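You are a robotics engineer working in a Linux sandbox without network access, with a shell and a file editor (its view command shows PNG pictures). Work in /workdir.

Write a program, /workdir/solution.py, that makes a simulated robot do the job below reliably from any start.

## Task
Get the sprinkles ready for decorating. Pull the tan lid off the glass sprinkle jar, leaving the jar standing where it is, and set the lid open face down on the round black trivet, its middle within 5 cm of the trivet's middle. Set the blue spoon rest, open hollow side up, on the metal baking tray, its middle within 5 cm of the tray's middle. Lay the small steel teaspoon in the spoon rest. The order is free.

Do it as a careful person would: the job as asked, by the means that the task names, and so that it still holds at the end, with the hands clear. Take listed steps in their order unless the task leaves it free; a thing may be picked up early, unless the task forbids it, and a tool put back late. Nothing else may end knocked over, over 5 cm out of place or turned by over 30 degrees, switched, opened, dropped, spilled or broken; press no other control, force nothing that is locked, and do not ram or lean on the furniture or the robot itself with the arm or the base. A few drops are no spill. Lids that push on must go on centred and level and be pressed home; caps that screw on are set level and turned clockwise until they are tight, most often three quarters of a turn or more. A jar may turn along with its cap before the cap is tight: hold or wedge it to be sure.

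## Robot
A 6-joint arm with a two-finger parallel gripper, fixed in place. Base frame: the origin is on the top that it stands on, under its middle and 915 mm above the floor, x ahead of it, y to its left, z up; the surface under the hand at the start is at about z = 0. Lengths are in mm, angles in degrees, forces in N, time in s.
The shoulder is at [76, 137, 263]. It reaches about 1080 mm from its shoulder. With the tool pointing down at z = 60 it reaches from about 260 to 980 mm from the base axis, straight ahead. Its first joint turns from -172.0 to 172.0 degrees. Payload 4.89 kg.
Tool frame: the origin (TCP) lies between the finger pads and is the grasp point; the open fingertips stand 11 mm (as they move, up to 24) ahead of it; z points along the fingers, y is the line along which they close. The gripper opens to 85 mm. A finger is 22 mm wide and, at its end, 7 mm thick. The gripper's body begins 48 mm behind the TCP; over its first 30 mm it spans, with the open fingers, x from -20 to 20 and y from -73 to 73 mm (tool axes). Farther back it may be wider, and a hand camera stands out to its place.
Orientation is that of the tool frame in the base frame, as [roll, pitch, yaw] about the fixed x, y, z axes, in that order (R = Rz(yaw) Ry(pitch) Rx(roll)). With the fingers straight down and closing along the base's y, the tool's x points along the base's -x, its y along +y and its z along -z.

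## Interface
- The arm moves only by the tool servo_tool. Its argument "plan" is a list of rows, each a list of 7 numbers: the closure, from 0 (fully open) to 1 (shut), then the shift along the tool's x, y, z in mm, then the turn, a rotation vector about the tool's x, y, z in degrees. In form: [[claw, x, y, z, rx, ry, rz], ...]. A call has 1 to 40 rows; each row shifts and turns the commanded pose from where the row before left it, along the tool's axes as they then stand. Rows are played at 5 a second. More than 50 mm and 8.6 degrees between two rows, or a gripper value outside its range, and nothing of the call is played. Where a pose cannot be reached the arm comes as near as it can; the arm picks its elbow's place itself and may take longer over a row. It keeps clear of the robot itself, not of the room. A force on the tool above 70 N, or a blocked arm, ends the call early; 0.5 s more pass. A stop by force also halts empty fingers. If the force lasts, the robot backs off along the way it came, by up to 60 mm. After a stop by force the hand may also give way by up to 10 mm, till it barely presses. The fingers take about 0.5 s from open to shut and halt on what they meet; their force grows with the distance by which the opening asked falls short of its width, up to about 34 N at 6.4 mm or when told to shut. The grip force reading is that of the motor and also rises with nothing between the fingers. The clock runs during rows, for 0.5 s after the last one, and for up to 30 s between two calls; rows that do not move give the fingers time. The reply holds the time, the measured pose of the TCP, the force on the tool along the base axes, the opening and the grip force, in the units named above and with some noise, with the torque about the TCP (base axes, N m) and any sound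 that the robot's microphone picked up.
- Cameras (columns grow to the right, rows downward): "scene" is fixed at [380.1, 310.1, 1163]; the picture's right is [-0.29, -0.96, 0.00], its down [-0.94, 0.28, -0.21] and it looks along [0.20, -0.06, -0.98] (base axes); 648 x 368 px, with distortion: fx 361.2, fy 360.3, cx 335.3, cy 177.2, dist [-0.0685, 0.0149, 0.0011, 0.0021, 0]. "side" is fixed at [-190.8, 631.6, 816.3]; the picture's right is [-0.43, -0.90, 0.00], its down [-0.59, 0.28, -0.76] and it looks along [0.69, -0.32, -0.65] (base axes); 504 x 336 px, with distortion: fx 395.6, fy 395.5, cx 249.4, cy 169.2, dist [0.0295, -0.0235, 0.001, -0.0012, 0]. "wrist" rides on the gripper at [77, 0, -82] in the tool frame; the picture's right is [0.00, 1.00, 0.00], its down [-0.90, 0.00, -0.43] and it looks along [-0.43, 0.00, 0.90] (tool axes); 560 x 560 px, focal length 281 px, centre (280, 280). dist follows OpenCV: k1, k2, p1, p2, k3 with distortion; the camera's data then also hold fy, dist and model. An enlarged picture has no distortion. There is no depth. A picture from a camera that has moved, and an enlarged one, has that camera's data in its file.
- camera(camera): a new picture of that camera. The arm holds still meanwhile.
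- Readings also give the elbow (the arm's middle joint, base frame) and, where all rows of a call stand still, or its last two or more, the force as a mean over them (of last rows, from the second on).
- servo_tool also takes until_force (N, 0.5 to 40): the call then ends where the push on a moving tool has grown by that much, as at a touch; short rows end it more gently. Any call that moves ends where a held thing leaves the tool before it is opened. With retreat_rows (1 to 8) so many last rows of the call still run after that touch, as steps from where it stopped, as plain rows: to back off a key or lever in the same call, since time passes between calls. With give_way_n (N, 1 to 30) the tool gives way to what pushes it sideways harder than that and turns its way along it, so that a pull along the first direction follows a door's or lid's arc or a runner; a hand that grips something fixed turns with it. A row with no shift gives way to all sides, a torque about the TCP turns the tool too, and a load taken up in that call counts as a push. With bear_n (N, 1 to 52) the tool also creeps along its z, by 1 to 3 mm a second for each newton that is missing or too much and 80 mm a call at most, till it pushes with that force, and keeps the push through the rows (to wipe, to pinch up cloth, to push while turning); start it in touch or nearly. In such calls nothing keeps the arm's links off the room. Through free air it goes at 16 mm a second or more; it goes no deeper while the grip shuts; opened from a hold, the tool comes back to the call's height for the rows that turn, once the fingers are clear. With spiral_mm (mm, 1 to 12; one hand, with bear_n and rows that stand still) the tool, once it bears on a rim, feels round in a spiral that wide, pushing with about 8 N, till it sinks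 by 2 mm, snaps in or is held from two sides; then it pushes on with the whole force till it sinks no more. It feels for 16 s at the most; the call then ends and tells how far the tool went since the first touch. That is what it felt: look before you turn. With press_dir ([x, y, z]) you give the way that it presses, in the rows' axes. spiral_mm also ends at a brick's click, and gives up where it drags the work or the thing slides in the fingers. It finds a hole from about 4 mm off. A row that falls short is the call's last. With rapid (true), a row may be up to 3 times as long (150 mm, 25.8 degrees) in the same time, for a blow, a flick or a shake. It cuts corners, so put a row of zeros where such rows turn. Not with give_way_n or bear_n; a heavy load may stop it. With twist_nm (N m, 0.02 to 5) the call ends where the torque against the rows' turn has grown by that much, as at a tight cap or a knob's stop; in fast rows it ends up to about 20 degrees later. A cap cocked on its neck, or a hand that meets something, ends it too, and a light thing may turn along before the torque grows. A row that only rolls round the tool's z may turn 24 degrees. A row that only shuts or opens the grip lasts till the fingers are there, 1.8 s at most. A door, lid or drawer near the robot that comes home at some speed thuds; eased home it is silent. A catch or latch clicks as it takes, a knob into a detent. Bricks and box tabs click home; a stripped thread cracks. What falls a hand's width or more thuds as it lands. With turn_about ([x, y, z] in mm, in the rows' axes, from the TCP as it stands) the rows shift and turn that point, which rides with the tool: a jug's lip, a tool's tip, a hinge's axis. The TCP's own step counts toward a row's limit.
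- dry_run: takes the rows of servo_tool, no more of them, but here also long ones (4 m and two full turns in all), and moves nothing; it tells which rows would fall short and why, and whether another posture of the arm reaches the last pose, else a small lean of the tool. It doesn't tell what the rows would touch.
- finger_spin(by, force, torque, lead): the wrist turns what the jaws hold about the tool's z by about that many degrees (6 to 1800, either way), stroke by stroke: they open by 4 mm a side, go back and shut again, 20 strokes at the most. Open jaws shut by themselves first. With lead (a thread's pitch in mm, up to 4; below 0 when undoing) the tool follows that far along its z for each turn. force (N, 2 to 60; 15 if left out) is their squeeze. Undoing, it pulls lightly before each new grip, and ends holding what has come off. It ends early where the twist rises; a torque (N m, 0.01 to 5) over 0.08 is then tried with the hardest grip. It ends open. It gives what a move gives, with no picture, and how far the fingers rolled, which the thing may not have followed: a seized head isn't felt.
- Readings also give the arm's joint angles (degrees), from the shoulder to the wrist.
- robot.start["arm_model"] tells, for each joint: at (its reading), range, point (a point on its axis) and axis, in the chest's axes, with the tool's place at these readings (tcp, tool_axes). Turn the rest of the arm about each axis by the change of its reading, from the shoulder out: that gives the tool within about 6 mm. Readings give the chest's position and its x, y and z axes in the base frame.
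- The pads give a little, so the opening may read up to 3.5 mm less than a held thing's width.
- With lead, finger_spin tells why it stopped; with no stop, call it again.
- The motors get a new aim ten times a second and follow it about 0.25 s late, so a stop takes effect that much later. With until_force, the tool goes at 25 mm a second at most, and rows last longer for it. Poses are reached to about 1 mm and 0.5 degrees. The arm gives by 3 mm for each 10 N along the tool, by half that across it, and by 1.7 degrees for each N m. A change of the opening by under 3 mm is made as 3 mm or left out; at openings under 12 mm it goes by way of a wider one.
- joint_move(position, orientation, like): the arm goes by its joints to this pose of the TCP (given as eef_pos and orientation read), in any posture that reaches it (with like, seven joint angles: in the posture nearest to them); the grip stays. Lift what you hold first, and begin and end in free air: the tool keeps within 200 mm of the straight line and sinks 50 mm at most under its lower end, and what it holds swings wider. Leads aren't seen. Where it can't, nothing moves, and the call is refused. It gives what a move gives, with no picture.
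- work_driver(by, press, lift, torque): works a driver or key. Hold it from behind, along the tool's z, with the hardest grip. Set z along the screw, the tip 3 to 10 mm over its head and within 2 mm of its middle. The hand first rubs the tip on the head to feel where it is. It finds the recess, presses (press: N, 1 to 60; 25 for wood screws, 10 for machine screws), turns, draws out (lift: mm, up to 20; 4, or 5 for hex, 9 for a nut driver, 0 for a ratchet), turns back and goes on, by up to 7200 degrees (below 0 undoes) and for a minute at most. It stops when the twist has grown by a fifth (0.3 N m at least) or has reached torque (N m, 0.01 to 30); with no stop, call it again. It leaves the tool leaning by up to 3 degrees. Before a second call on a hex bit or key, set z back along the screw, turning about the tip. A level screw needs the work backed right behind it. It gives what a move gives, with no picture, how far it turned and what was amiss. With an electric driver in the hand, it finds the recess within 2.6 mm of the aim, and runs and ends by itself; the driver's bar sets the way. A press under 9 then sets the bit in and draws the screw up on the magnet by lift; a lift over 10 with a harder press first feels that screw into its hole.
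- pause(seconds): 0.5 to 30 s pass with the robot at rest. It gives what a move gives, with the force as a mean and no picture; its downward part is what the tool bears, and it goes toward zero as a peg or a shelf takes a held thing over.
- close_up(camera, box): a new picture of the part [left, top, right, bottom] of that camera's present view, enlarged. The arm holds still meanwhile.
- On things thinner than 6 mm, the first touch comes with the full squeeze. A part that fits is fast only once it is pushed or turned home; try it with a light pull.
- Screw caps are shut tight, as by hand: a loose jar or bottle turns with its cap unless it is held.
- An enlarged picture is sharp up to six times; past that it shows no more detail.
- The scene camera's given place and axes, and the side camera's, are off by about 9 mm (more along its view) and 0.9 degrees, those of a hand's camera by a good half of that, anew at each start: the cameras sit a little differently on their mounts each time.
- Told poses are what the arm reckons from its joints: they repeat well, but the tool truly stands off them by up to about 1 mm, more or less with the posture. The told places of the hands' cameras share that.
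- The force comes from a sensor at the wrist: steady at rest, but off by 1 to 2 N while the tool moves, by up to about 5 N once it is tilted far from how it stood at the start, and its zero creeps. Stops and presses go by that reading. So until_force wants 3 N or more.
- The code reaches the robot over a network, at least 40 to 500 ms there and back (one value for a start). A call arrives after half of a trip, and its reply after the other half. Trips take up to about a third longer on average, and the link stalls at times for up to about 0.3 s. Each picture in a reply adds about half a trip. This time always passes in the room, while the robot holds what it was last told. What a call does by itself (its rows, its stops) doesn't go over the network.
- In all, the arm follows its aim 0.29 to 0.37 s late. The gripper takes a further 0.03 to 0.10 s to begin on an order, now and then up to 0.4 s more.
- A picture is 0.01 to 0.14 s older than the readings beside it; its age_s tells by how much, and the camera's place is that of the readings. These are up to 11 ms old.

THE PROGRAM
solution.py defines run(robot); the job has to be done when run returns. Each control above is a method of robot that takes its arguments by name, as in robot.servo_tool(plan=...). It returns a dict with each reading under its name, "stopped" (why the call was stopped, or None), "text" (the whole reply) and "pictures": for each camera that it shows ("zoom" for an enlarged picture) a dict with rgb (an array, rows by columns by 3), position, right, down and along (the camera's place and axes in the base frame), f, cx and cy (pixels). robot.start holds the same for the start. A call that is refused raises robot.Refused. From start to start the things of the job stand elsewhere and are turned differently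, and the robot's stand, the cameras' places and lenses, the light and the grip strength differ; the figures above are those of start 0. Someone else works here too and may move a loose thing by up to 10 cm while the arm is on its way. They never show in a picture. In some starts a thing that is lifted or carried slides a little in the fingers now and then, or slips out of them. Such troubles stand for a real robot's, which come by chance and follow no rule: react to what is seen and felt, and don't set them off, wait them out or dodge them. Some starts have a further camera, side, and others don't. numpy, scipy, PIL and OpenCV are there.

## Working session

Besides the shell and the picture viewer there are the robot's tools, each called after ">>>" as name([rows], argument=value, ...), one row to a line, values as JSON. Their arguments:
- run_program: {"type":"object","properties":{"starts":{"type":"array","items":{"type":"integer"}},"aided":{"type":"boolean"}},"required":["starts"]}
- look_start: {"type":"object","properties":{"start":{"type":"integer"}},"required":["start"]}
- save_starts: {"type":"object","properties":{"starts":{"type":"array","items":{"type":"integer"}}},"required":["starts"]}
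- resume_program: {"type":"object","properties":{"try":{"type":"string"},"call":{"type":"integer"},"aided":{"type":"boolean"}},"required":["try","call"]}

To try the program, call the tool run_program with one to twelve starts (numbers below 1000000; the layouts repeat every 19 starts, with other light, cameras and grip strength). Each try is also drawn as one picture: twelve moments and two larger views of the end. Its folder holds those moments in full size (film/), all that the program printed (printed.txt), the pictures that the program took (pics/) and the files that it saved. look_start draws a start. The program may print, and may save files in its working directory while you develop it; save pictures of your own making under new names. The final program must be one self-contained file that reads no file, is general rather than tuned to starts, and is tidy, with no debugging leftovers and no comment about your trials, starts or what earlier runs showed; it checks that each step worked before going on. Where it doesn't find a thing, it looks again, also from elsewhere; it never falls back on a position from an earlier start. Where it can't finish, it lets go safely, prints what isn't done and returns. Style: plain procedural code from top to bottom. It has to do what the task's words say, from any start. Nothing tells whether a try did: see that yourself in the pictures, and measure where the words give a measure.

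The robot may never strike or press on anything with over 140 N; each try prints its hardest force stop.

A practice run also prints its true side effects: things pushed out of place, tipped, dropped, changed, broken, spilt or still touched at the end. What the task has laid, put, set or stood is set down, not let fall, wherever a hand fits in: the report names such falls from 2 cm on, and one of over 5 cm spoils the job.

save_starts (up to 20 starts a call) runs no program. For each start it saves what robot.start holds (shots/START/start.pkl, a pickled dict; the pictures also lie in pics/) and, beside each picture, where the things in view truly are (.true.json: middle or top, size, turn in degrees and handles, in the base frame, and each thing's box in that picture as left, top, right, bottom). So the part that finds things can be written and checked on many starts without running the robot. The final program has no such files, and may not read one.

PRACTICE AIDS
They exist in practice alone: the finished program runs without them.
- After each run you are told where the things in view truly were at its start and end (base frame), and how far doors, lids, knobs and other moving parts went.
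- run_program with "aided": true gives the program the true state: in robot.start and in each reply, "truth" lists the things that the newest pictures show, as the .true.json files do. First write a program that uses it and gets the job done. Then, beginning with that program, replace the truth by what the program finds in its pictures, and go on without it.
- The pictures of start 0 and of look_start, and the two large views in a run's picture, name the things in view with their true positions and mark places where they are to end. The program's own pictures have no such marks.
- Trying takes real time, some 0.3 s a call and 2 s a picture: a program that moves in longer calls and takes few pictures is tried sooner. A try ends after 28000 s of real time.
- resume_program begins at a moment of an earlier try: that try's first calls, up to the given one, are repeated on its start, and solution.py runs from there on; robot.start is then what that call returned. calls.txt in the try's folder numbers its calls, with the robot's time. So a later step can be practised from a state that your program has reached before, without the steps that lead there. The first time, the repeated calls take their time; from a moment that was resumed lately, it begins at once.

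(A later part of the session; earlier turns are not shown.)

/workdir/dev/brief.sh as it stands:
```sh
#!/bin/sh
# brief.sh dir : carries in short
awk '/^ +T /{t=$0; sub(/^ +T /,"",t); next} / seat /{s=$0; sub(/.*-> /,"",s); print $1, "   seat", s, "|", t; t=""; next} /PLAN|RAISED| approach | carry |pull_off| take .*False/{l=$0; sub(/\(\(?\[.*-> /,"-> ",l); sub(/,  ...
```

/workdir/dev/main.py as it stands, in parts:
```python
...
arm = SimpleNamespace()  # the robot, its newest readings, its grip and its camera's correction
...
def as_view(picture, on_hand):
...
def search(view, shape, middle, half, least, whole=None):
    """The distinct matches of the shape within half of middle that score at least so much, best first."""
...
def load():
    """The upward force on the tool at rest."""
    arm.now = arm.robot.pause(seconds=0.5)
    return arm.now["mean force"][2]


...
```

```bash
cd /workdir; dev/brief.sh 033_start192 220; grep -n "wafer bowl" runs/033_start192/trace.txt | cut -c1-200
```

```text
  32.0 approach (lid, [826.3, -89.7, 85.0] y0 s0.90, -> (hold(0,180,-20,11.0), 195) [0.5s]
44.1    seat sunk 6.2 tipped 0.0 s0.73 [0.1s] | 
  65.1 pull_off () -> None [0.0s]
  65.1 PLAN 34 high 6 [(827, -89, 112, -165), (740, -113, 112, -165), (654, -125, 44, -168), (568, -116, 44, -177), (482, -108, 44, -186), (395, -99, 44, -196), (309, -90, 44, -205)] [0.2s]
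66.5    seat sunk 2.5 tipped 0.0 s0.75 [0.1s] | lid [827.0, -89.0, 127.0] t1 off [0.6, 0.5, 2.0] foot 113 jar [825.0, -85.0, 47.0] t0
69.3    seat sunk 2.9 tipped 0.0 s0.70 [0.1s] | lid [707.0, -121.0, 57.0] t0 off [0.7, 0.6, 1.4] foot 43
71.8    seat sunk 2.3 tipped 0.0 s0.72 [0.1s] | lid [584.0, -118.0, 58.0] t1 off [-0.3, 0.8, 1.4] foot 44
74.3    seat sunk 2.8 tipped 0.0 s0.66 [0.1s] | lid [465.0, -106.0, 58.0] t1 off [0.3, -0.5, 1.6] foot 44
76.8    seat sunk 2.5 tipped 0.0 s0.72 [0.1s] | lid [344.0, -94.0, 57.0] t1 off [0.1, -0.1, 0.9] foot 44
  78.9 carry -> True [0.5s]
 102.5 approach (spoon rest, [506.4, -554.8, 2.0] y288 s0.94, -> (hold(-25,0,0,1), 287.91) [0.1s]
114.4    seat sunk 2.3 tipped 5.0 s0.71 [0.2s] | lid [259.0, -86.0, 31.0] t0 off [1.0, -0.4, 1.5] foot 17
 114.4 PLAN 21 high 0 [(506, -554, 44, -72), (540, -476, 44, -67), (573, -399, 44, -59), (606, -322, 44, -51), (639, -245, 44, -43)] [0.1s]
116.6    seat sunk 1.2 tipped 3.3 s0.71 [0.2s] | spoon rest [507.0, -555.0, 56.0] t1 off [0.6, -1.0, -1.7] foot 44
119.2    seat sunk 1.7 tipped 4.3 s0.71 [0.2s] | spoon rest [553.0, -447.0, 56.0] t0 off [0.3, -1.4, -2.1] foot 44
121.7    seat sunk 0.3 tipped 1.3 s0.71 [0.1s] | spoon rest [601.0, -338.0, 56.0] t0 off [1.0, -0.8, -1.6] foot 44
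 124.0 carry -> True [0.5s]
 152.6 approach (teaspoon, [903.5, 13.6, 1.0] y133 s0.63, -> (hold(-12,0,0,1.5), 133.26) [0.2s]
 166.0 PLAN 40 high 0 [(904, 14, 44, -225), (853, 39, 44, -245), (786, 57, 44, -251), (763, 3, 44, -277), (739, -50, 44, -303), (716, -104, 52, -330), (692, -158, 52, -356), (668, -212, 52, -382)] [0.1s]
 167.9 carry (([904.1, 13.6, 44.0] y-225 s0.00, [897.0, 17.1, 44.0] y-231 s0.00, [889.9, 20.6, 44.0] y-238 s0.00, [882.8, 24.1, 44.0] y-244 s0.00), Counter()) RAISED Stuck('a move was stopped: stopped in row 4: the held 
 167.9 bring (spoon rest, f, Counter()) RAISED Stuck('a move was stopped: stopped in row 4: the held thing left the tool; the commanded pose is now the measured one')
 167.9 spoon_step (Counter()) RAISED Stuck('a move was stopped: stopped in row 4: the held thing left the tool; the commanded pose is now the measured one')
 186.3 approach (teaspoon, [913.8, -0.1, 1.0] y136 s0.61, -> (hold(-12,0,0,1.5), 136.19) [0.2s]
 199.8 PLAN 41 high 0 [(914, 0, 44, -224), (863, 31, 44, -244), (789, 73, 44, -245), (766, 18, 44, -272), (743, -37, 44, -298), (719, -91, 52, -324), (696, -146, 52, -351), (673, -201, 52, -377), (650, -256, 52, -403)] [
 214.5 carry -> True [0.0s]
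5:   0.0 search (view, wafer bowl, [240.0, 0.0, 0.0], 850) -> ([578.9, 615.8, 0.0] y0 s0.89, [751.7, 41.1, 0.0] y0 s0.83) [0.3s]
25:  27.5 search (view, wafer bowl, [578.9, 615.8, 0.0], 110) -> () [0.0s]
37:  32.0 search (view, wafer bowl, [578.9, 615.8, 0.0], 110) -> () [0.0s]
132:  90.1 search (view, wafer bowl, [578.9, 615.8, 0.0], 110) -> () [0.0s]
221: 143.4 search (view, wafer bowl, [578.9, 615.8, 0.0], 110) -> () [0.0s]
232: 152.6 search (view, wafer bowl, [578.9, 615.8, 0.0], 110) -> () [0.0s]
268: 180.4 search (view, wafer bowl, [578.9, 615.8, 0.0], 110) -> () [0.0s]
279: 186.3 search (view, wafer bowl, [578.9, 615.8, 0.0], 110) -> () [0.0s]
345: 232.4 search (view, wafer bowl, [578.9, 615.8, 0.0], 110) -> () [0.0s]
```

View /workdir/runs/033_start192/film.png

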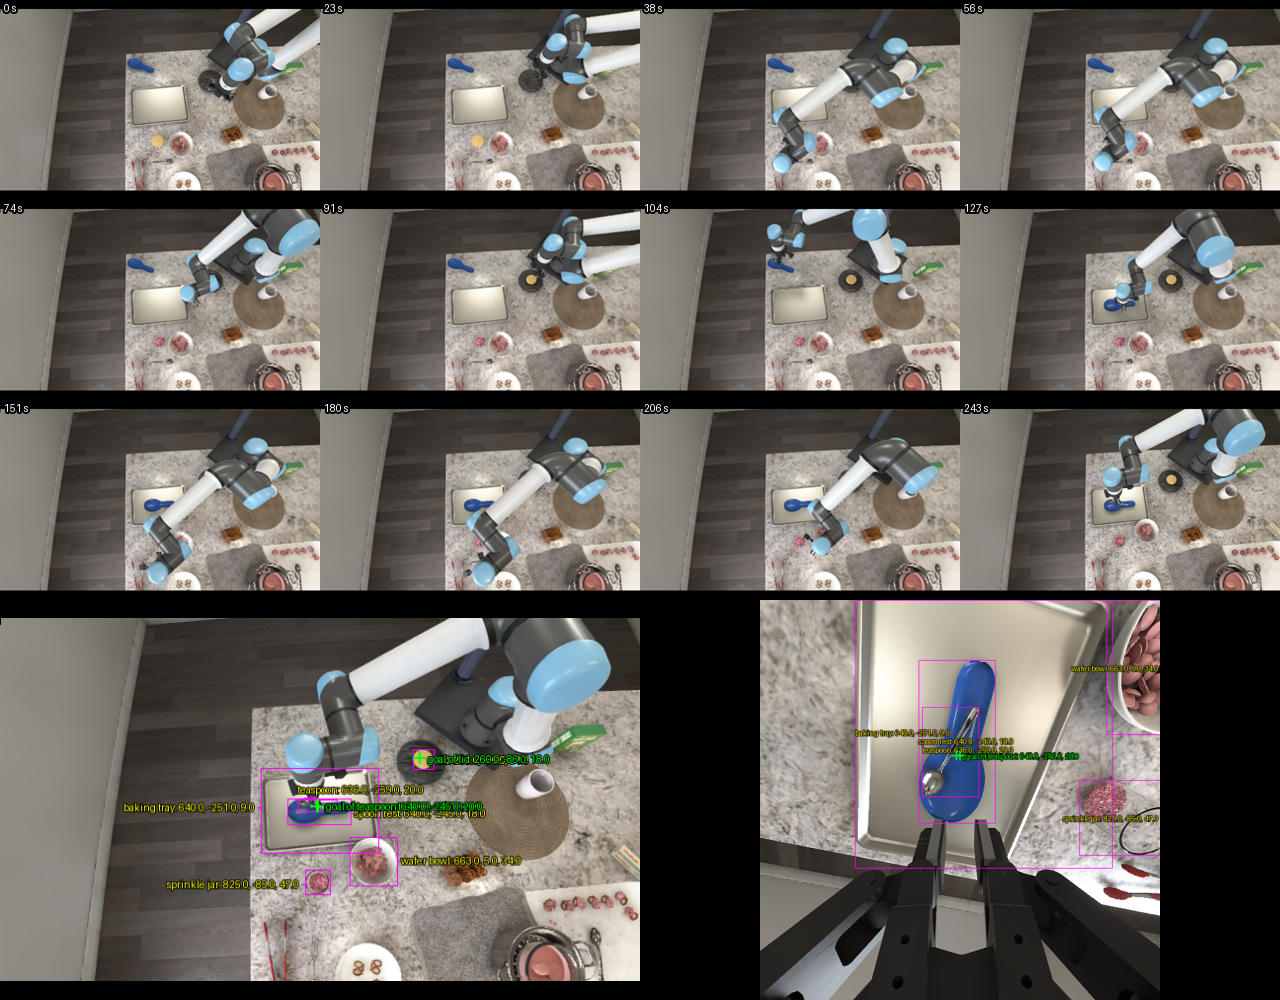

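```bash
cd /workdir; cat dev/logs.py dev/data.py | head -60; ls runs | tail -30; ls shots
```

```text
import pickle,cv2,glob,numpy as np
def loadlog(d):
    L=pickle.load(open(glob.glob(d+'/**/log.pkl',recursive=True)[0],'rb'))
    for e in L: e['pic']['rgb']=cv2.imdecode(e['pic']['rgb'],1)
    return L
def tr(e,n):
    for t in e['truth']:
        if t['name']==n and ('centre' in t or n=='baking sheet'): return t
import sys,time; sys.path.insert(0,'/workdir/dev')
from logs import *
np.set_printoptions(precision=1,suppress=True,linewidth=200)
import os
F=pickle.load(open('/workdir/dev/'+os.environ.get('FIX','fix')+'.pkl','rb'))
def entries(tags,which=0):
    for d in sorted(F):
        L=loadlog(d); T={}
        for e in L:
            for t in e['truth']:
                if 'centre' in t or t['name']=='baking sheet': T[t['name']]=t
        for e in L:
            if any(e['tag'].startswith(t) for t in tags):
                yield d[-2:],e,(F[d][which] if e['cam']=='wrist' else np.zeros(6)),T
026_start7
027_start0
028_start0
029_start0
030_start0
031_start10
031_start11
031_start12
031_start13
031_start14
031_start15
031_start16
031_start17
031_start18
031_start9
032_start10
032_start11
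032_start9
033_start190
033_start191
033_start192
033_start193
033_start194
033_start195
033_start196
033_start197
033_start198
033_start202
033_start203
033_start204
0
1
10
100
101
102
103
104
105
106
107
108
109
11
110
111
112
113
114
115
116
117
118
119
12
13
14
15
16
17
18
2
3
4
5
6
7
8
9
```

```bash
cd /workdir; for s in 191 194; do echo == $s; dev/brief.sh 033_start$s 200; done
```

```text
== 191
  39.5 approach (lid, [718.6, 56.7, 85.0] y0 s0.78, -> (hold(0,180,-20,11.0), 180) [0.5s]
51.7    seat sunk 4.4 tipped 0.0 s0.68 [0.1s] | 
  84.8 pull_off () RAISED Stuck('the lid has not come off')
  84.8 lid_step (Counter()) RAISED Stuck('the lid has not come off')
 103.1 approach (lid, [715.9, 57.0, 85.0] y0 s0.89, -> (hold(0,180,-20,11.0), 180) [0.4s]
115.3    seat sunk 4.5 tipped 0.0 s0.68 [0.1s] | lid [717.0, 57.0, 97.0] t0 off [-2.5, 0.2, 0.9] foot 84 jar [717.0, 57.0, 47.0] t0
 123.3 pull_off () -> None [0.0s]
 123.3 PLAN 38 high 9 [(716, 57, 112, -180), (649, 86, 112, -160), (568, 120, 46, -160), (486, 155, 44, -160), (405, 189, 44, -160), (324, 209, 44, -152), (242, 219, 44, -138), (161, 230, 44, -125)] [
124.9    seat sunk 3.7 tipped 0.0 s0.71 [0.1s] | lid [716.0, 57.0, 126.0] t0 off [-0.0, -0.0, 1.1] foot 112 jar [716.0, 61.0, 48.0] t1
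127.6    seat sunk 3.6 tipped 0.0 s0.67 [0.1s] | lid [616.0, 100.0, 87.0] t1 off [-0.4, 0.5, 1.2] foot 73
130.2    seat sunk 2.2 tipped 0.0 s0.70 [0.1s] | lid [503.0, 147.0, 58.0] t0 off [-0.1, 0.1, 1.5] foot 44
132.7    seat sunk 3.3 tipped 0.0 s0.63 [0.1s] | lid [388.0, 196.0, 58.0] t0 off [-0.3, -0.4, 1.3] foot 44
135.2    seat sunk 2.2 tipped 0.0 s0.64 [0.1s] | lid [275.0, 215.0, 57.0] t0 off [0.1, -0.5, 1.1] foot 43
137.7    seat sunk 2.6 tipped 0.0 s0.80 [0.1s] | lid [161.0, 229.0, 57.0] t0 off [-0.1, 0.0, 0.6] foot 44
 139.3 carry -> True [0.6s]
 167.6 approach (spoon rest, [327.1, -287.7, 2.0] y101 s0.92, -> (hold(-25,180,0,1), 100.59) [0.1s]
179.5    seat sunk 3.7 tipped 0.3 s0.78 [0.1s] | lid [128.0, 233.0, 31.0] t0 off [-1.1, -1.2, 1.3] foot 17
 179.5 PLAN 19 high 0 [(327, -288, 44, -260), (360, -210, 44, -253), (392, -133, 44, -242), (425, -57, 44, -232)] [0.1s]
181.8    seat sunk 3.4 tipped 0.5 s0.78 [0.1s] | spoon rest [327.0, -287.0, 54.0] t0 off [-0.0, 0.5, -3.1] foot 43
184.4    seat sunk 3.0 tipped 0.2 s0.77 [0.2s] | spoon rest [374.0, -179.0, 55.0] t0 off [0.4, 0.8, -2.7] foot 44
187.0    seat sunk 3.5 tipped 0.9 s0.78 [0.2s] | spoon rest [418.0, -72.0, 55.0] t1 off [0.7, 0.0, -2.9] foot 44
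 189.1 carry -> True [0.5s]
 218.8 approach (teaspoon, [758.2, 128.6, 1.0] y317 s0.48, -> (hold(-24,180,-20,1.5), 317.42) [0.1s]
 232.5 PLAN 38 high 8 [(760, 128, 51, -405), (697, 65, 112, -405), (641, 19, 44, -414), (602, 15, 44, -445), (564, 11, 52, -477), (526, 8, 52, -509), (487, 4, 52, -541), (449, 0, 52, -573)] [0.1s]
 247.8 carry -> True [0.0s]
== 194
  46.1 approach (lid, [764.9, 106.0, 85.0] y0 s0.89, -> (hold(0,180,0,11.0), 210) [0.5s]
61.1    seat sunk 6.3 tipped 0.0 s0.64 [0.1s] | 
  79.0 pull_off () -> None [0.0s]
  79.0 PLAN 47 high 6 [(765, 106, 112, -150), (677, 109, 112, -149), (596, 135, 44, -140), (514, 160, 44, -131), (433, 185, 44, -122), (352, 210, 44, -113), (270, 235, 44, -104), (189, 261, 44, -95), 
81.4    seat sunk 5.2 tipped 0.0 s0.63 [0.1s] | lid [766.0, 106.0, 125.0] t1 off [0.9, 0.6, 1.1] foot 111 jar [761.0, 110.0, 47.0] t0
85.1    seat sunk 4.7 tipped 0.0 s0.61 [0.1s] | lid [645.0, 120.0, 58.0] t0 off [0.6, 0.6, 1.3] foot 44
88.5    seat sunk 3.0 tipped 0.0 s0.56 [0.1s] | lid [532.0, 156.0, 58.0] t1 off [1.2, 0.8, 1.6] foot 44
91.9    seat sunk 3.2 tipped 0.0 s0.66 [0.1s] | lid [417.0, 190.0, 58.0] t1 off [0.3, 0.6, 1.1] foot 44
95.3    seat sunk 2.9 tipped 0.0 s0.64 [0.1s] | lid [303.0, 226.0, 58.0] t1 off [0.3, 0.6, 1.6] foot 44
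98.8    seat sunk 3.3 tipped 0.0 s0.52 [0.1s] | lid [188.0, 261.0, 58.0] t1 off [0.0, 0.6, 1.0] foot 44
102.3    seat sunk 4.5 tipped 0.0 s0.63 [0.1s] | lid [75.0, 297.0, 59.0] t1 off [-0.4, 1.1, 1.6] foot 45
 105.0 carry -> True [0.7s]
 154.9 approach (spoon rest, [323.8, -322.3, 2.0] y242 s0.93, -> (hold(-25,180,0,1), 242.11) [0.1s]
169.4    seat sunk 5.4 tipped 2.3 s0.60 [0.1s] | lid [10.0, 316.0, 32.0] t1 off [0.2, 0.5, 1.9] foot 18
 169.4 PLAN 32 high 0 [(325, -322, 44, -118), (359, -268, 44, -138), (408, -193, 44, -138), (410, -127, 44, -157), (396, -65, 44, -182), (382, -3, 44, -207), (368, 59, 44, -233)] [0.1s]
 172.8 carry (([324.9, -322.1, 44.0] y-118 s0.00, [330.5, -313.4, 44.0] y-124 s0.00, [336.1, -304.6, 44.0] y-130 s0.00, [341.7, -295.9, 44.0] y-135 s0.00), Counter()) RAISED Stuck('a move was stopped:
 172.8 bring (tray, f, Counter()) RAISED Stuck('a move was stopped: stopped in row 4: the held thing left the tool; the commanded pose is now the measured one')
 172.8 rest_step (Counter()) RAISED Stuck('a move was stopped: stopped in row 4: the held thing left the tool; the commanded pose is now the measured one')
 193.2 approach (spoon rest, [329.1, -319.8, 2.0] y243 s0.93, -> (hold(-25,180,0,1), 242.53) [0.1s]
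208.4    seat sunk 0.7 tipped 2.9 s0.77 [0.2s] | spoon rest [330.0, -320.0, 14.0] t16 off [5.0, 1.5, -43.8] foot 44
 208.4 PLAN 32 high 0 [(329, -319, 44, -118), (369, -269, 44, -138), (425, -199, 44, -138), (428, -135, 44, -155), (408, -75, 44, -180), (388, -14, 44, -206), (368, 46, 44, -231)] [0.1s]
211.9    seat sunk 2.7 tipped 2.0 s0.77 [0.1s] | spoon rest [328.0, -319.0, 56.0] t17 off [-1.1, -0.2, -1.7] foot 44
215.3    seat sunk 3.0 tipped 1.2 s0.77 [0.1s] | spoon rest [390.0, -241.0, 56.0] t16 off [-1.3, -0.5, -2.0] foot 44
218.8    seat sunk 3.6 tipped 0.7 s0.77 [0.2s] | spoon rest [432.0, -148.0, 56.0] t16 off [-0.5, -0.4, -1.9] foot 44
222.2    seat sunk 3.8 tipped 0.7 s0.78 [0.1s] | spoon rest [404.0, -63.0, 57.0] t16 off [-0.1, -0.3, -1.2] foot 44
225.7    seat sunk 3.9 tipped 3.6 s0.78 [0.2s] | spoon rest [376.0, 22.0, 55.0] t17 off [0.1, -0.0, -3.1] foot 44
 228.5 carry -> True [0.8s]
 322.7 approach (teaspoon, [588.4, 427.5, 1.0] y321 s0.59, -> (hold(-24,180,-30,1.5), 320.64) [0.2s]
 339.6 PLAN 54 high 0 [(589, 428, 44, -399), (557, 427, 44, -365), (478, 426, 44, -359), (396, 421, 44, -362), (391, 375, 44, -392), (385, 329, 44, -423), (380, 282, 44, -454), (375, 236, 52, -485), (
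 362.1 carry -> True [0.1s]
```

```bash
cd /workdir; cat > dev/t_end.py <<'E'
import sys,glob; sys.path.insert(0,'/workdir/dev')
from logs import *
for d in sorted(glob.glob('/workdir/runs/'+sys.argv[1]+'*')):
    L=pickle.load(open(d+'/log.pkl','rb')); T={}
    for e in L:
        for t in e['truth'] or []:
            if 'centre' in t: T[t['name']]=t
    print(d[-12:], *[f"{n}: t{T[n].get('tilt')} z{T[n]['centre'][2]}" for n in ('sprinkle jar','lid','spoon rest','teaspoon') if n in T])
E
python3 dev/t_end.py 03[1-3]
cat > dev/t_bowl.py <<'E'
import sys,glob; sys.path.insert(0,'/workdir/dev')
from logs import *
import main as m
from types import SimpleNamespace
np.set_printoptions(precision=0,suppress=True,linewidth=200)
m.arm.camera_fix=np.zeros(6)
for s in sorted(glob.glob('/workdir/shots/*'),key=lambda s:int(s.split('/')[-1])):
    st=pickle.load(open(s+'/start.pkl','rb'))
    v=m.as_view(st['pictures']['scene'],False)
    lid=m.search(v,m.LID,4*m.WAIST,850,0.4)[:1]
    print(s.split('/')[-1],'lid',lid and lid[0].pos,[(b.pos[:2].round().tolist(),round(b.score,2)) for b in m.search(v,m.BOWL,4*m.WAIST,850,0.3)])
E
python3 dev/t_bowl.py
```

```text
/031_start10 sprinkle jar: t0 z47.0 lid: t1 z32.0 spoon rest: t0 z18.0 teaspoon: t5 z7.0
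/031_start11 sprinkle jar: t0 z47.0 lid: t0 z31.0 spoon rest: t0 z18.0 teaspoon: t26 z22.0
/031_start12 sprinkle jar: t0 z47.0 lid: t0 z31.0 spoon rest: t0 z18.0 teaspoon: t26 z22.0
/031_start13 sprinkle jar: t0 z47.0 lid: t0 z31.0 spoon rest: t0 z18.0 teaspoon: t26 z22.0
/031_start14 sprinkle jar: t0 z47.0 lid: t0 z31.0 spoon rest: t0 z18.0 teaspoon: t26 z22.0
/031_start15 sprinkle jar: t0 z47.0 lid: t0 z31.0 spoon rest: t0 z18.0 teaspoon: t26 z22.0
/031_start16 sprinkle jar: t0 z47.0 lid: t0 z31.0 spoon rest: t0 z18.0 teaspoon: t26 z22.0
/031_start17 sprinkle jar: t0 z47.0 lid: t0 z31.0 spoon rest: t0 z18.0 teaspoon: t26 z22.0
/031_start18 sprinkle jar: t0 z47.0 lid: t0 z31.0 spoon rest: t0 z18.0 teaspoon: t26 z22.0
s/031_start9 sprinkle jar: t0 z47.0 lid: t1 z32.0 spoon rest: t0 z18.0 teaspoon: t26 z21.0
/032_start10 sprinkle jar: t0 z47.0 lid: t1 z32.0 spoon rest: t0 z18.0 teaspoon: t26 z22.0
/032_start11 sprinkle jar: t0 z47.0 lid: t0 z31.0 spoon rest: t0 z18.0 teaspoon: t26 z22.0
s/032_start9 sprinkle jar: t0 z47.0 lid: t1 z32.0 spoon rest: t0 z18.0 teaspoon: t26 z22.0
033_start190 sprinkle jar: t0 z47.0 lid: t0 z31.0 spoon rest: t0 z18.0 teaspoon: t26 z22.0
033_start191 sprinkle jar: t1 z48.0 lid: t0 z31.0 spoon rest: t0 z18.0 teaspoon: t26 z22.0
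033_start192 sprinkle jar: t0 z47.0 lid: t0 z31.0 spoon rest: t0 z18.0 teaspoon: t9 z20.0
033_start193 sprinkle jar: t0 z47.0 lid: t0 z31.0 spoon rest: t0 z18.0 teaspoon: t26 z22.0
033_start194 sprinkle jar: t0 z47.0 lid: t1 z32.0 spoon rest: t16 z18.0 teaspoon: t21 z22.0
033_start195 sprinkle jar: t0 z47.0 lid: t0 z31.0 spoon rest: t0 z18.0 teaspoon: t26 z22.0
033_start196 sprinkle jar: t0 z47.0 lid: t0 z31.0 spoon rest: t0 z18.0 teaspoon: t26 z22.0
033_start197 sprinkle jar: t0 z47.0 lid: t0 z31.0 spoon rest: t0 z18.0 teaspoon: t26 z22.0
033_start198 sprinkle jar: t0 z47.0 lid: t0 z31.0 spoon rest: t0 z18.0 teaspoon: t26 z22.0
033_start202 sprinkle jar: t0 z47.0 lid: t0 z31.0 spoon rest: t0 z18.0 teaspoon: t26 z22.0
033_start203 sprinkle jar: t0 z47.0 lid: t0 z31.0 spoon rest: t0 z18.0 teaspoon: t26 z22.0
033_start204 sprinkle jar: t0 z47.0 lid: t0 z31.0 spoon rest: t0 z18.0 teaspoon: t26 z22.0
0 lid [724. 548.  85.] [([496.0, 538.0], 0.81)]
1 lid [737.  47.  19.] [([616.0, 234.0], 0.74), ([456.0, 799.0], 0.71)]
2 lid [ 834. -102.   85.] [([758.0, 13.0], 0.84)]
3 lid [ 896. -153.   19.] [([751.0, 21.0], 0.82), ([596.0, 603.0], 0.65), ([587.0, 561.0], 0.4)]
4 lid [758. 104.  85.] [([526.0, 312.0], 0.82), ([351.0, 839.0], 0.4)]
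5 lid [ 900. -171.   85.] [([729.0, 20.0], 0.8), ([578.0, 622.0], 0.48)]
6 lid [735. 561.  85.] [([495.0, 561.0], 0.44)]
7 lid [ 486. -377.   85.] [([588.0, -253.0], 0.89)]
8 lid [ 884. -110.   85.] [([759.0, 66.0], 0.8), ([603.0, 642.0], 0.69)]
9 lid [945. -96.  85.] [([798.0, 61.0], 0.88), ([636.0, 645.0], 0.66)]
10 lid [ 934. -114.   85.] [([748.0, 97.0], 0.82)]
11 lid [ 966. -146.   19.] [([761.0, 8.0], 0.84)]
12 lid [ 862. -260.   85.] [([740.0, 26.0], 0.73), ([593.0, 629.0], 0.58), ([581.0, 585.0], 0.56)]
13 lid [716. 557.  85.] [([466.0, 608.0], 0.88)]
14 lid [ 886. -206.   85.] [([748.0, 17.0], 0.86), ([601.0, 599.0], 0.66), ([607.0, 564.0], 0.35)]
15 lid [845. -16.  85.] [([680.0, 155.0], 0.88), ([672.0, 125.0], 0.35)]
16 lid [ 981. -191.   85.] [([794.0, 76.0], 0.87)]
17 lid [ 981. -207.   85.] [([757.0, 30.0], 0.87)]
18 lid [ 944. -194.   85.] [([737.0, 21.0], 0.81), ([552.0, 595.0], 0.74)]
100 lid [ 946. -186.   19.] [([747.0, 22.0], 0.88)]
101 lid [756. 558.  85.] [([520.0, 560.0], 0.84)]
102 lid [ 489. -376.   85.] [([586.0, -253.0], 0.71)]
103 lid [ 917. -127.   85.] [([794.0, 48.0], 0.82), ([625.0, 597.0], 0.82)]
104 lid [947. -95.  85.] [([800.0, 66.0], 0.86)]
105 lid [ 953. -117.   19.] [([730.0, 110.0], 0.62), ([588.0, 664.0], 0.57)]
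106 lid [ 942. -143.   19.] [([750.0, 28.0], 0.71)]
107 lid [ 863. -260.   85.] [([744.0, 29.0], 0.79), ([582.0, 614.0], 0.7)]
108 lid [718. 549.  85.] [([472.0, 604.0], 0.83), ([490.0, 577.0], 0.4)]
109 lid [ 891. -195.   85.] [([750.0, 26.0], 0.87)]
110 lid [838.  -8.  85.] [([679.0, 166.0], 0.83)]
111 lid [ 958. -212.   85.] [([778.0, 45.0], 0.86), ([613.0, 620.0], 0.64), ([612.0, 572.0], 0.41), ([635.0, 593.0], 0.39)]
112 lid [ 973. -208.   85.] [([746.0, 27.0], 0.87), ([590.0, 614.0], 0.61), ([581.0, 568.0], 0.36)]
113 lid [1012. -192.   19.] [([752.0, 29.0], 0.56), ([628.0, 607.0], 0.5)]
114 lid [733. 601.  19.] [([506.0, 565.0], 0.86)]
115 lid [726.  43.  85.] [([613.0, 227.0], 0.78), ([467.0, 806.0], 0.6)]
116 lid [828. -98.  85.] [([753.0, 17.0], 0.77), ([583.0, 621.0], 0.6), ([592.0, 572.0], 0.56), ([616.0, 604.0], 0.46)]
117 lid [ 889. -164.   85.] [([757.0, 11.0], 0.81), ([582.0, 599.0], 0.62)]
118 lid [766.  95.  85.] [([535.0, 301.0], 0.59)]
119 lid [ 911. -159.   85.] [([737.0, 34.0], 0.8)]
```

```bash
cd /workdir; cat > dev/t_roll0.py <<'E'
import sys,glob; sys.path.insert(0,'/workdir/dev')
from logs import *
for d in sorted(glob.glob('/workdir/runs/0*')):
    try: L=pickle.load(open(d+'/log.pkl','rb'))
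    except Exception: continue
    o=[]
    for i,e in enumerate(L):
        for t in e.get('truth') or []:
            if t['name']=='spoon rest' and 'centre' in t and t.get('tilt',0)>8 and e['cam']=='wrist': o.append((i,t['tilt'],'H' if e.get('hold') and e['hold'][0]=='spoon rest' else ''))
    if o: print(d,o)
E
python3 dev/t_roll0.py; grep -n "PIC\|search (view, spoon rest" runs/033_start194/trace.txt | awk '$2>160' | cut -c1-150 | head -50
```

```text
/workdir/runs/014_start5 [(13, 16, ''), (14, 16, ''), (15, 16, ''), (16, 16, ''), (17, 16, ''), (18, 16, ''), (19, 16, ''), (20, 16, ''), (21, 16, ''), (22, 16, ''), (23, 16, ''), (24, 16, ''), (25, 16, ''), (26, 16, ''), (27, 16, ''), (28, 16, ''), (29, 16, ''), (30, 16, ''), (31, 16, ''), (32, 16, ''), (33, 16, ''), (34, 16, ''), (35, 16, ''), (36, 16, ''), (37, 16, '')]
/workdir/runs/015_start7 [(14, 38, ''), (15, 16, ''), (16, 16, ''), (18, 16, ''), (19, 16, ''), (21, 16, ''), (22, 16, ''), (24, 16, ''), (25, 16, ''), (27, 16, ''), (28, 16, ''), (30, 16, ''), (31, 16, ''), (33, 16, ''), (35, 16, ''), (36, 16, ''), (37, 16, ''), (39, 16, ''), (40, 16, ''), (41, 16, ''), (43, 16, ''), (44, 16, ''), (46, 16, ''), (47, 16, ''), (49, 16, ''), (50, 16, ''), (52, 16, ''), (53, 16, ''), (55, 16, ''), (56, 16, ''), (58, 16, ''), (59, 16, ''), (61, 16, ''), (62, 16, ''), (64, 16, ''), (65, 16, ''), (66, 16, ''), (68, 16, ''), (69, 16, ''), (70, 16, ''), (71, 16, ''), (73, 16, ''), (74, 16, ''), (76, 16, ''), (77, 16, ''), (78, 16, ''), (80, 16, ''), (81, 16, ''), (83, 16, ''), (84, 16, ''), (86, 16, ''), (87, 16, ''), (88, 16, ''), (90, 16, ''), (92, 16, ''), (93, 16, ''), (94, 16, ''), (96, 16, ''), (97, 16, ''), (98, 16, ''), (100, 16, ''), (101, 16, ''), (103, 16, ''), (104, 16, ''), (106, 16, ''), (107, 16, ''), (109, 16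, ''), (110, 16, ''), (112, 16, ''), (113, 16, ''), (114, 16, ''), (116, 16, ''), (117, 16, ''), (119, 16, ''), (120, 16, ''), (122, 16, ''), (123, 16, ''), (124, 16, ''), (126, 16, ''), (127, 16, ''), (128, 16, ''), (129, 16, ''), (131, 16, ''), (132, 16, ''), (134, 16, ''), (135, 16, ''), (136, 16, ''), (138, 16, ''), (139, 16, ''), (141, 16, ''), (142, 16, ''), (144, 16, ''), (145, 16, ''), (146, 16, ''), (148, 16, ''), (150, 16, ''), (151, 16, ''), (152, 16, ''), (154, 16, ''), (155, 16, ''), (156, 16, ''), (158, 16, ''), (159, 16, ''), (161, 16, ''), (162, 16, ''), (164, 16, ''), (165, 16, ''), (167, 16, ''), (169, 16, ''), (170, 16, ''), (171, 16, ''), (173, 16, ''), (174, 16, ''), (176, 16, ''), (177, 16, ''), (179, 16, ''), (180, 16, ''), (181, 16, ''), (182, 16, ''), (184, 16, ''), (185, 16, ''), (186, 16, ''), (187, 16, ''), (189, 16, ''), (190, 16, ''), (192, 16, ''), (193, 16, ''), (195, 16, ''), (196, 16, ''), (198, 16, ''), (199, 16, ''), (200, 16, ''), (202, 16, ''), (203, 16, ''), (204, 16, ''), (206, 16, ''), (208, 16, ''), (209, 16, ''), (210, 16, ''), (212, 16, ''), (213, 16, ''), (215, 16, ''), (216, 16, ''), (218, 16, ''), (219, 16, ''), (221, 16, ''), (222, 16, ''), (224, 16, ''), (226, 16, ''), (227, 16, ''), (228, 16, ''), (230, 16, ''), (231, 16, ''), (233, 16, ''), (234, 16, ''), (236, 16, ''), (237, 16, ''), (238, 16, ''), (240, 16, ''), (241, 16, ''), (242, 16, ''), (243, 16, ''), (245, 16, ''), (246, 16, ''), (248, 16, ''), (249, 16, ''), (250, 16, ''), (252, 16, ''), (253, 16, ''), (255, 16, ''), (256, 16, ''), (258, 16, ''), (259, 16, ''), (260, 16, ''), (262, 16, ''), (264, 16, ''), (265, 16, ''), (266, 16, ''), (268, 16, ''), (269, 16, ''), (270, 16, ''), (272, 16, ''), (273, 16, ''), (275, 16, ''), (276, 16, ''), (278, 16, ''), (279, 16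, ''), (281, 16, ''), (282, 16, ''), (284, 16, ''), (285, 16, ''), (286, 16, ''), (288, 16, ''), (289, 16, ''), (291, 16, ''), (292, 16, ''), (294, 16, ''), (295, 16, ''), (296, 16, ''), (298, 16, ''), (299, 16, ''), (300, 16, ''), (301, 16, ''), (302, 16, ''), (303, 16, ''), (304, 16, ''), (305, 16, ''), (306, 16, ''), (307, 16, ''), (308, 16, ''), (309, 16, ''), (310, 16, ''), (311, 16, ''), (312, 16, ''), (313, 16, ''), (314, 16, ''), (316, 16, ''), (317, 16, ''), (319, 16, ''), (320, 16, ''), (321, 16, ''), (323, 16, ''), (324, 16, ''), (326, 16, ''), (327, 16, ''), (329, 16, ''), (330, 16, ''), (331, 16, ''), (333, 16, ''), (335, 16, ''), (336, 16, ''), (337, 16, ''), (339, 16, ''), (340, 16, ''), (341, 16, ''), (343, 16, ''), (344, 16, ''), (346, 16, ''), (347, 16, ''), (349, 16, ''), (350, 16, ''), (352, 16, ''), (353, 16, ''), (355, 16, ''), (356, 16, ''), (357, 16, ''), (359, 16, ''), (360, 16, ''), (362, 16, ''), (363, 16, ''), (365, 16, ''), (366, 16, ''), (367, 16, ''), (369, 16, ''), (370, 16, ''), (371, 16, ''), (372, 16, ''), (374, 16, ''), (375, 16, ''), (377, 16, ''), (378, 16, ''), (379, 16, ''), (381, 16, ''), (382, 16, ''), (384, 16, ''), (385, 16, ''), (386, 16, ''), (388, 16, ''), (389, 16, ''), (390, 16, ''), (392, 16, ''), (394, 16, ''), (395, 16, ''), (396, 16, ''), (398, 16, ''), (399, 16, ''), (400, 16, ''), (402, 16, ''), (403, 16, ''), (405, 16, ''), (406, 16, ''), (408, 16, ''), (409, 16, ''), (411, 16, ''), (412, 16, ''), (414, 16, ''), (415, 16, ''), (416, 16, ''), (418, 16, ''), (419, 16, ''), (421, 16, ''), (422, 16, ''), (424, 16, ''), (425, 16, ''), (426, 16, ''), (428, 16, ''), (429, 16, ''), (430, 16, ''), (431, 16, ''), (433, 16, ''), (434, 16, ''), (436, 16, ''), (437, 16, ''), (438, 16, ''), (440, 16, ''), (441, 16, ''), (443, 16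, ''), (444, 16, ''), (446, 16, ''), (447, 16, ''), (448, 16, ''), (450, 16, ''), (452, 16, ''), (453, 16, ''), (454, 16, ''), (456, 16, ''), (457, 16, ''), (458, 16, ''), (460, 16, ''), (461, 16, ''), (463, 16, ''), (464, 16, ''), (466, 16, ''), (467, 16, ''), (469, 16, ''), (470, 16, ''), (472, 16, ''), (473, 16, ''), (474, 16, ''), (476, 16, ''), (477, 16, ''), (479, 16, ''), (480, 16, ''), (482, 16, ''), (483, 16, ''), (484, 16, ''), (486, 16, ''), (487, 16, ''), (488, 16, ''), (489, 16, ''), (491, 16, ''), (492, 16, ''), (494, 16, ''), (495, 16, ''), (496, 16, ''), (498, 16, ''), (499, 16, ''), (501, 16, ''), (502, 16, ''), (503, 16, ''), (505, 16, ''), (506, 16, ''), (507, 16, ''), (509, 16, ''), (511, 16, ''), (512, 16, ''), (513, 16, ''), (515, 16, ''), (516, 16, ''), (517, 16, ''), (519, 16, ''), (520, 16, ''), (522, 16, ''), (523, 16, ''), (525, 16, ''), (526, 16, ''), (528, 16, ''), (529, 16, ''), (531, 16, ''), (532, 16, ''), (533, 16, ''), (535, 16, ''), (536, 16, ''), (538, 16, ''), (539, 16, ''), (541, 16, ''), (542, 16, ''), (543, 16, ''), (545, 16, ''), (546, 16, ''), (547, 16, ''), (548, 16, ''), (550, 16, ''), (551, 16, ''), (553, 16, ''), (554, 16, ''), (555, 16, ''), (557, 16, ''), (558, 16, ''), (560, 16, ''), (561, 16, ''), (563, 16, ''), (564, 16, ''), (565, 16, ''), (567, 16, ''), (569, 16, ''), (570, 16, ''), (571, 16, ''), (573, 16, ''), (574, 16, ''), (575, 16, ''), (577, 16, ''), (578, 16, ''), (580, 16, ''), (581, 16, ''), (583, 16, ''), (584, 16, ''), (586, 16, ''), (587, 16, ''), (589, 16, ''), (590, 16, ''), (591, 16, ''), (593, 16, ''), (594, 16, ''), (596, 16, ''), (597, 16, ''), (599, 16, ''), (600, 16, ''), (601, 16, ''), (603, 16, ''), (604, 16, ''), (605, 16, ''), (606, 16, ''), (608, 16, ''), (609, 16, ''), (611, 16, ''), (612, 16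, ''), (613, 16, ''), (615, 16, ''), (616, 16, ''), (618, 16, ''), (619, 16, ''), (621, 16, ''), (622, 16, ''), (623, 16, ''), (625, 16, ''), (627, 16, ''), (628, 16, ''), (629, 16, ''), (631, 16, ''), (632, 16, ''), (633, 16, ''), (635, 16, ''), (636, 16, ''), (638, 16, ''), (639, 16, ''), (641, 16, ''), (642, 16, ''), (644, 16, ''), (645, 16, ''), (647, 16, ''), (648, 16, ''), (649, 16, ''), (651, 16, ''), (652, 16, ''), (654, 16, ''), (655, 16, ''), (657, 16, ''), (658, 16, ''), (659, 16, ''), (661, 16, ''), (662, 16, ''), (663, 16, ''), (664, 16, ''), (665, 16, '')]
/workdir/runs/031_start16 [(25, 16, ''), (26, 16, ''), (27, 16, ''), (28, 16, ''), (29, 16, 'H'), (30, 16, 'H'), (31, 17, 'H'), (32, 17, 'H'), (33, 23, 'H')]
/workdir/runs/032_start9 [(27, 16, ''), (28, 16, ''), (29, 16, ''), (30, 16, ''), (31, 16, 'H')]
/workdir/runs/033_start194 [(23, 16, ''), (24, 16, ''), (25, 16, ''), (26, 16, ''), (27, 16, 'H'), (28, 17, 'H'), (29, 16, 'H'), (30, 16, 'H'), (31, 16, 'H'), (32, 17, 'H'), (33, 17, 'H'), (34, 16, ''), (35, 16, ''), (36, 16, ''), (37, 16, ''), (38, 16, ''), (39, 16, ''), (40, 16, ''), (41, 16, ''), (42, 16, ''), (43, 16, ''), (44, 16, ''), (45, 16, ''), (46, 16, ''), (47, 16, ''), (48, 16, ''), (49, 16, ''), (50, 16, ''), (51, 16, ''), (52, 16, ''), (53, 16, ''), (54, 16, ''), (55, 16, ''), (56, 16, ''), (57, 16, ''), (58, 16, ''), (59, 16, ''), (60, 16, ''), (61, 16, ''), (62, 16, ''), (63, 16, ''), (64, 16, ''), (65, 16, ''), (66, 16, ''), (67, 16, ''), (68, 16, ''), (69, 16, ''), (70, 16, ''), (71, 16, ''), (72, 16, ''), (73, 16, ''), (74, 16, '')]
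179: 164.9 PIC 21 wrist
180: 164.9 search (view, spoon rest, [324.9, -322.3, 2.0], 7) -> ([324.4, -327.3, 2.0] y244 s0.65) [0.1s]
184: 169.4 PIC 22 wrist
200: 182.3 PIC 23 wrist
205: 188.4 PIC 24 wrist
206: 188.4 search (view, spoon rest, [324.9, -321.4, 0.0], 260) -> ([329.1, -319.8, 2.0] y243 s0.93) [0.4s]
212: 193.2 PIC 25 wrist
213: 193.2 search (view, spoon rest, [329.1, -319.8, 2.0], 130) -> ([329.0, -319.0, 2.0] y243 s0.88) [0.3s]
218: 203.6 PIC 26 wrist
219: 203.6 search (view, spoon rest, [329.0, -319.0, 2.0], 7) -> ([324.7, -323.2, 2.0] y242 s0.55) [0.1s]
223: 208.4 PIC 27 wrist
229: 211.9 PIC 28 wrist
234: 215.3 PIC 29 wrist
239: 218.8 PIC 30 wrist
244: 222.2 PIC 31 wrist
249: 225.7 PIC 32 wrist
255: 228.5 PIC 33 wrist
271: 241.8 PIC 34 wrist
276: 246.0 PIC 35 wrist
277: 246.0 search (view, spoon rest, [363.6, 58.3, 4.0], 260) -> ([363.6, 58.1, 2.0] y124 s0.95) [0.3s]
282: 249.2 PIC 36 wrist
283: 249.2 search (view, spoon rest, [363.6, 58.1, 2.0], 260) -> ([363.7, 58.3, 2.0] y124 s0.95) [0.3s]
285: 249.2 PIC 37 wrist
289: 256.3 PIC 38 wrist
291: 256.3 PIC 39 zoom
293: 256.3 PIC 40 zoom
295: 256.3 PIC 41 zoom
299: 265.6 PIC 42 wrist
301: 265.6 PIC 43 zoom
303: 265.6 PIC 44 zoom
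305: 265.6 PIC 45 zoom
307: 265.6 PIC 46 zoom
311: 277.3 PIC 47 wrist
313: 277.3 PIC 48 zoom
315: 277.3 PIC 49 zoom
319: 286.6 PIC 50 wrist
321: 286.6 PIC 51 zoom
323: 286.6 PIC 52 zoom
325: 286.6 PIC 53 zoom
329: 296.7 PIC 54 wrist
331: 296.7 PIC 55 zoom
333: 296.7 PIC 56 zoom
335: 296.7 PIC 57 zoom
337: 296.7 PIC 58 zoom
341: 309.4 PIC 59 wrist
343: 309.4 PIC 60 zoom
352: 322.7 PIC 61 wrist
354: 322.7 PIC 62 zoom
362: 335.2 PIC 63 wrist
396: 362.1 PIC 64 wrist
```

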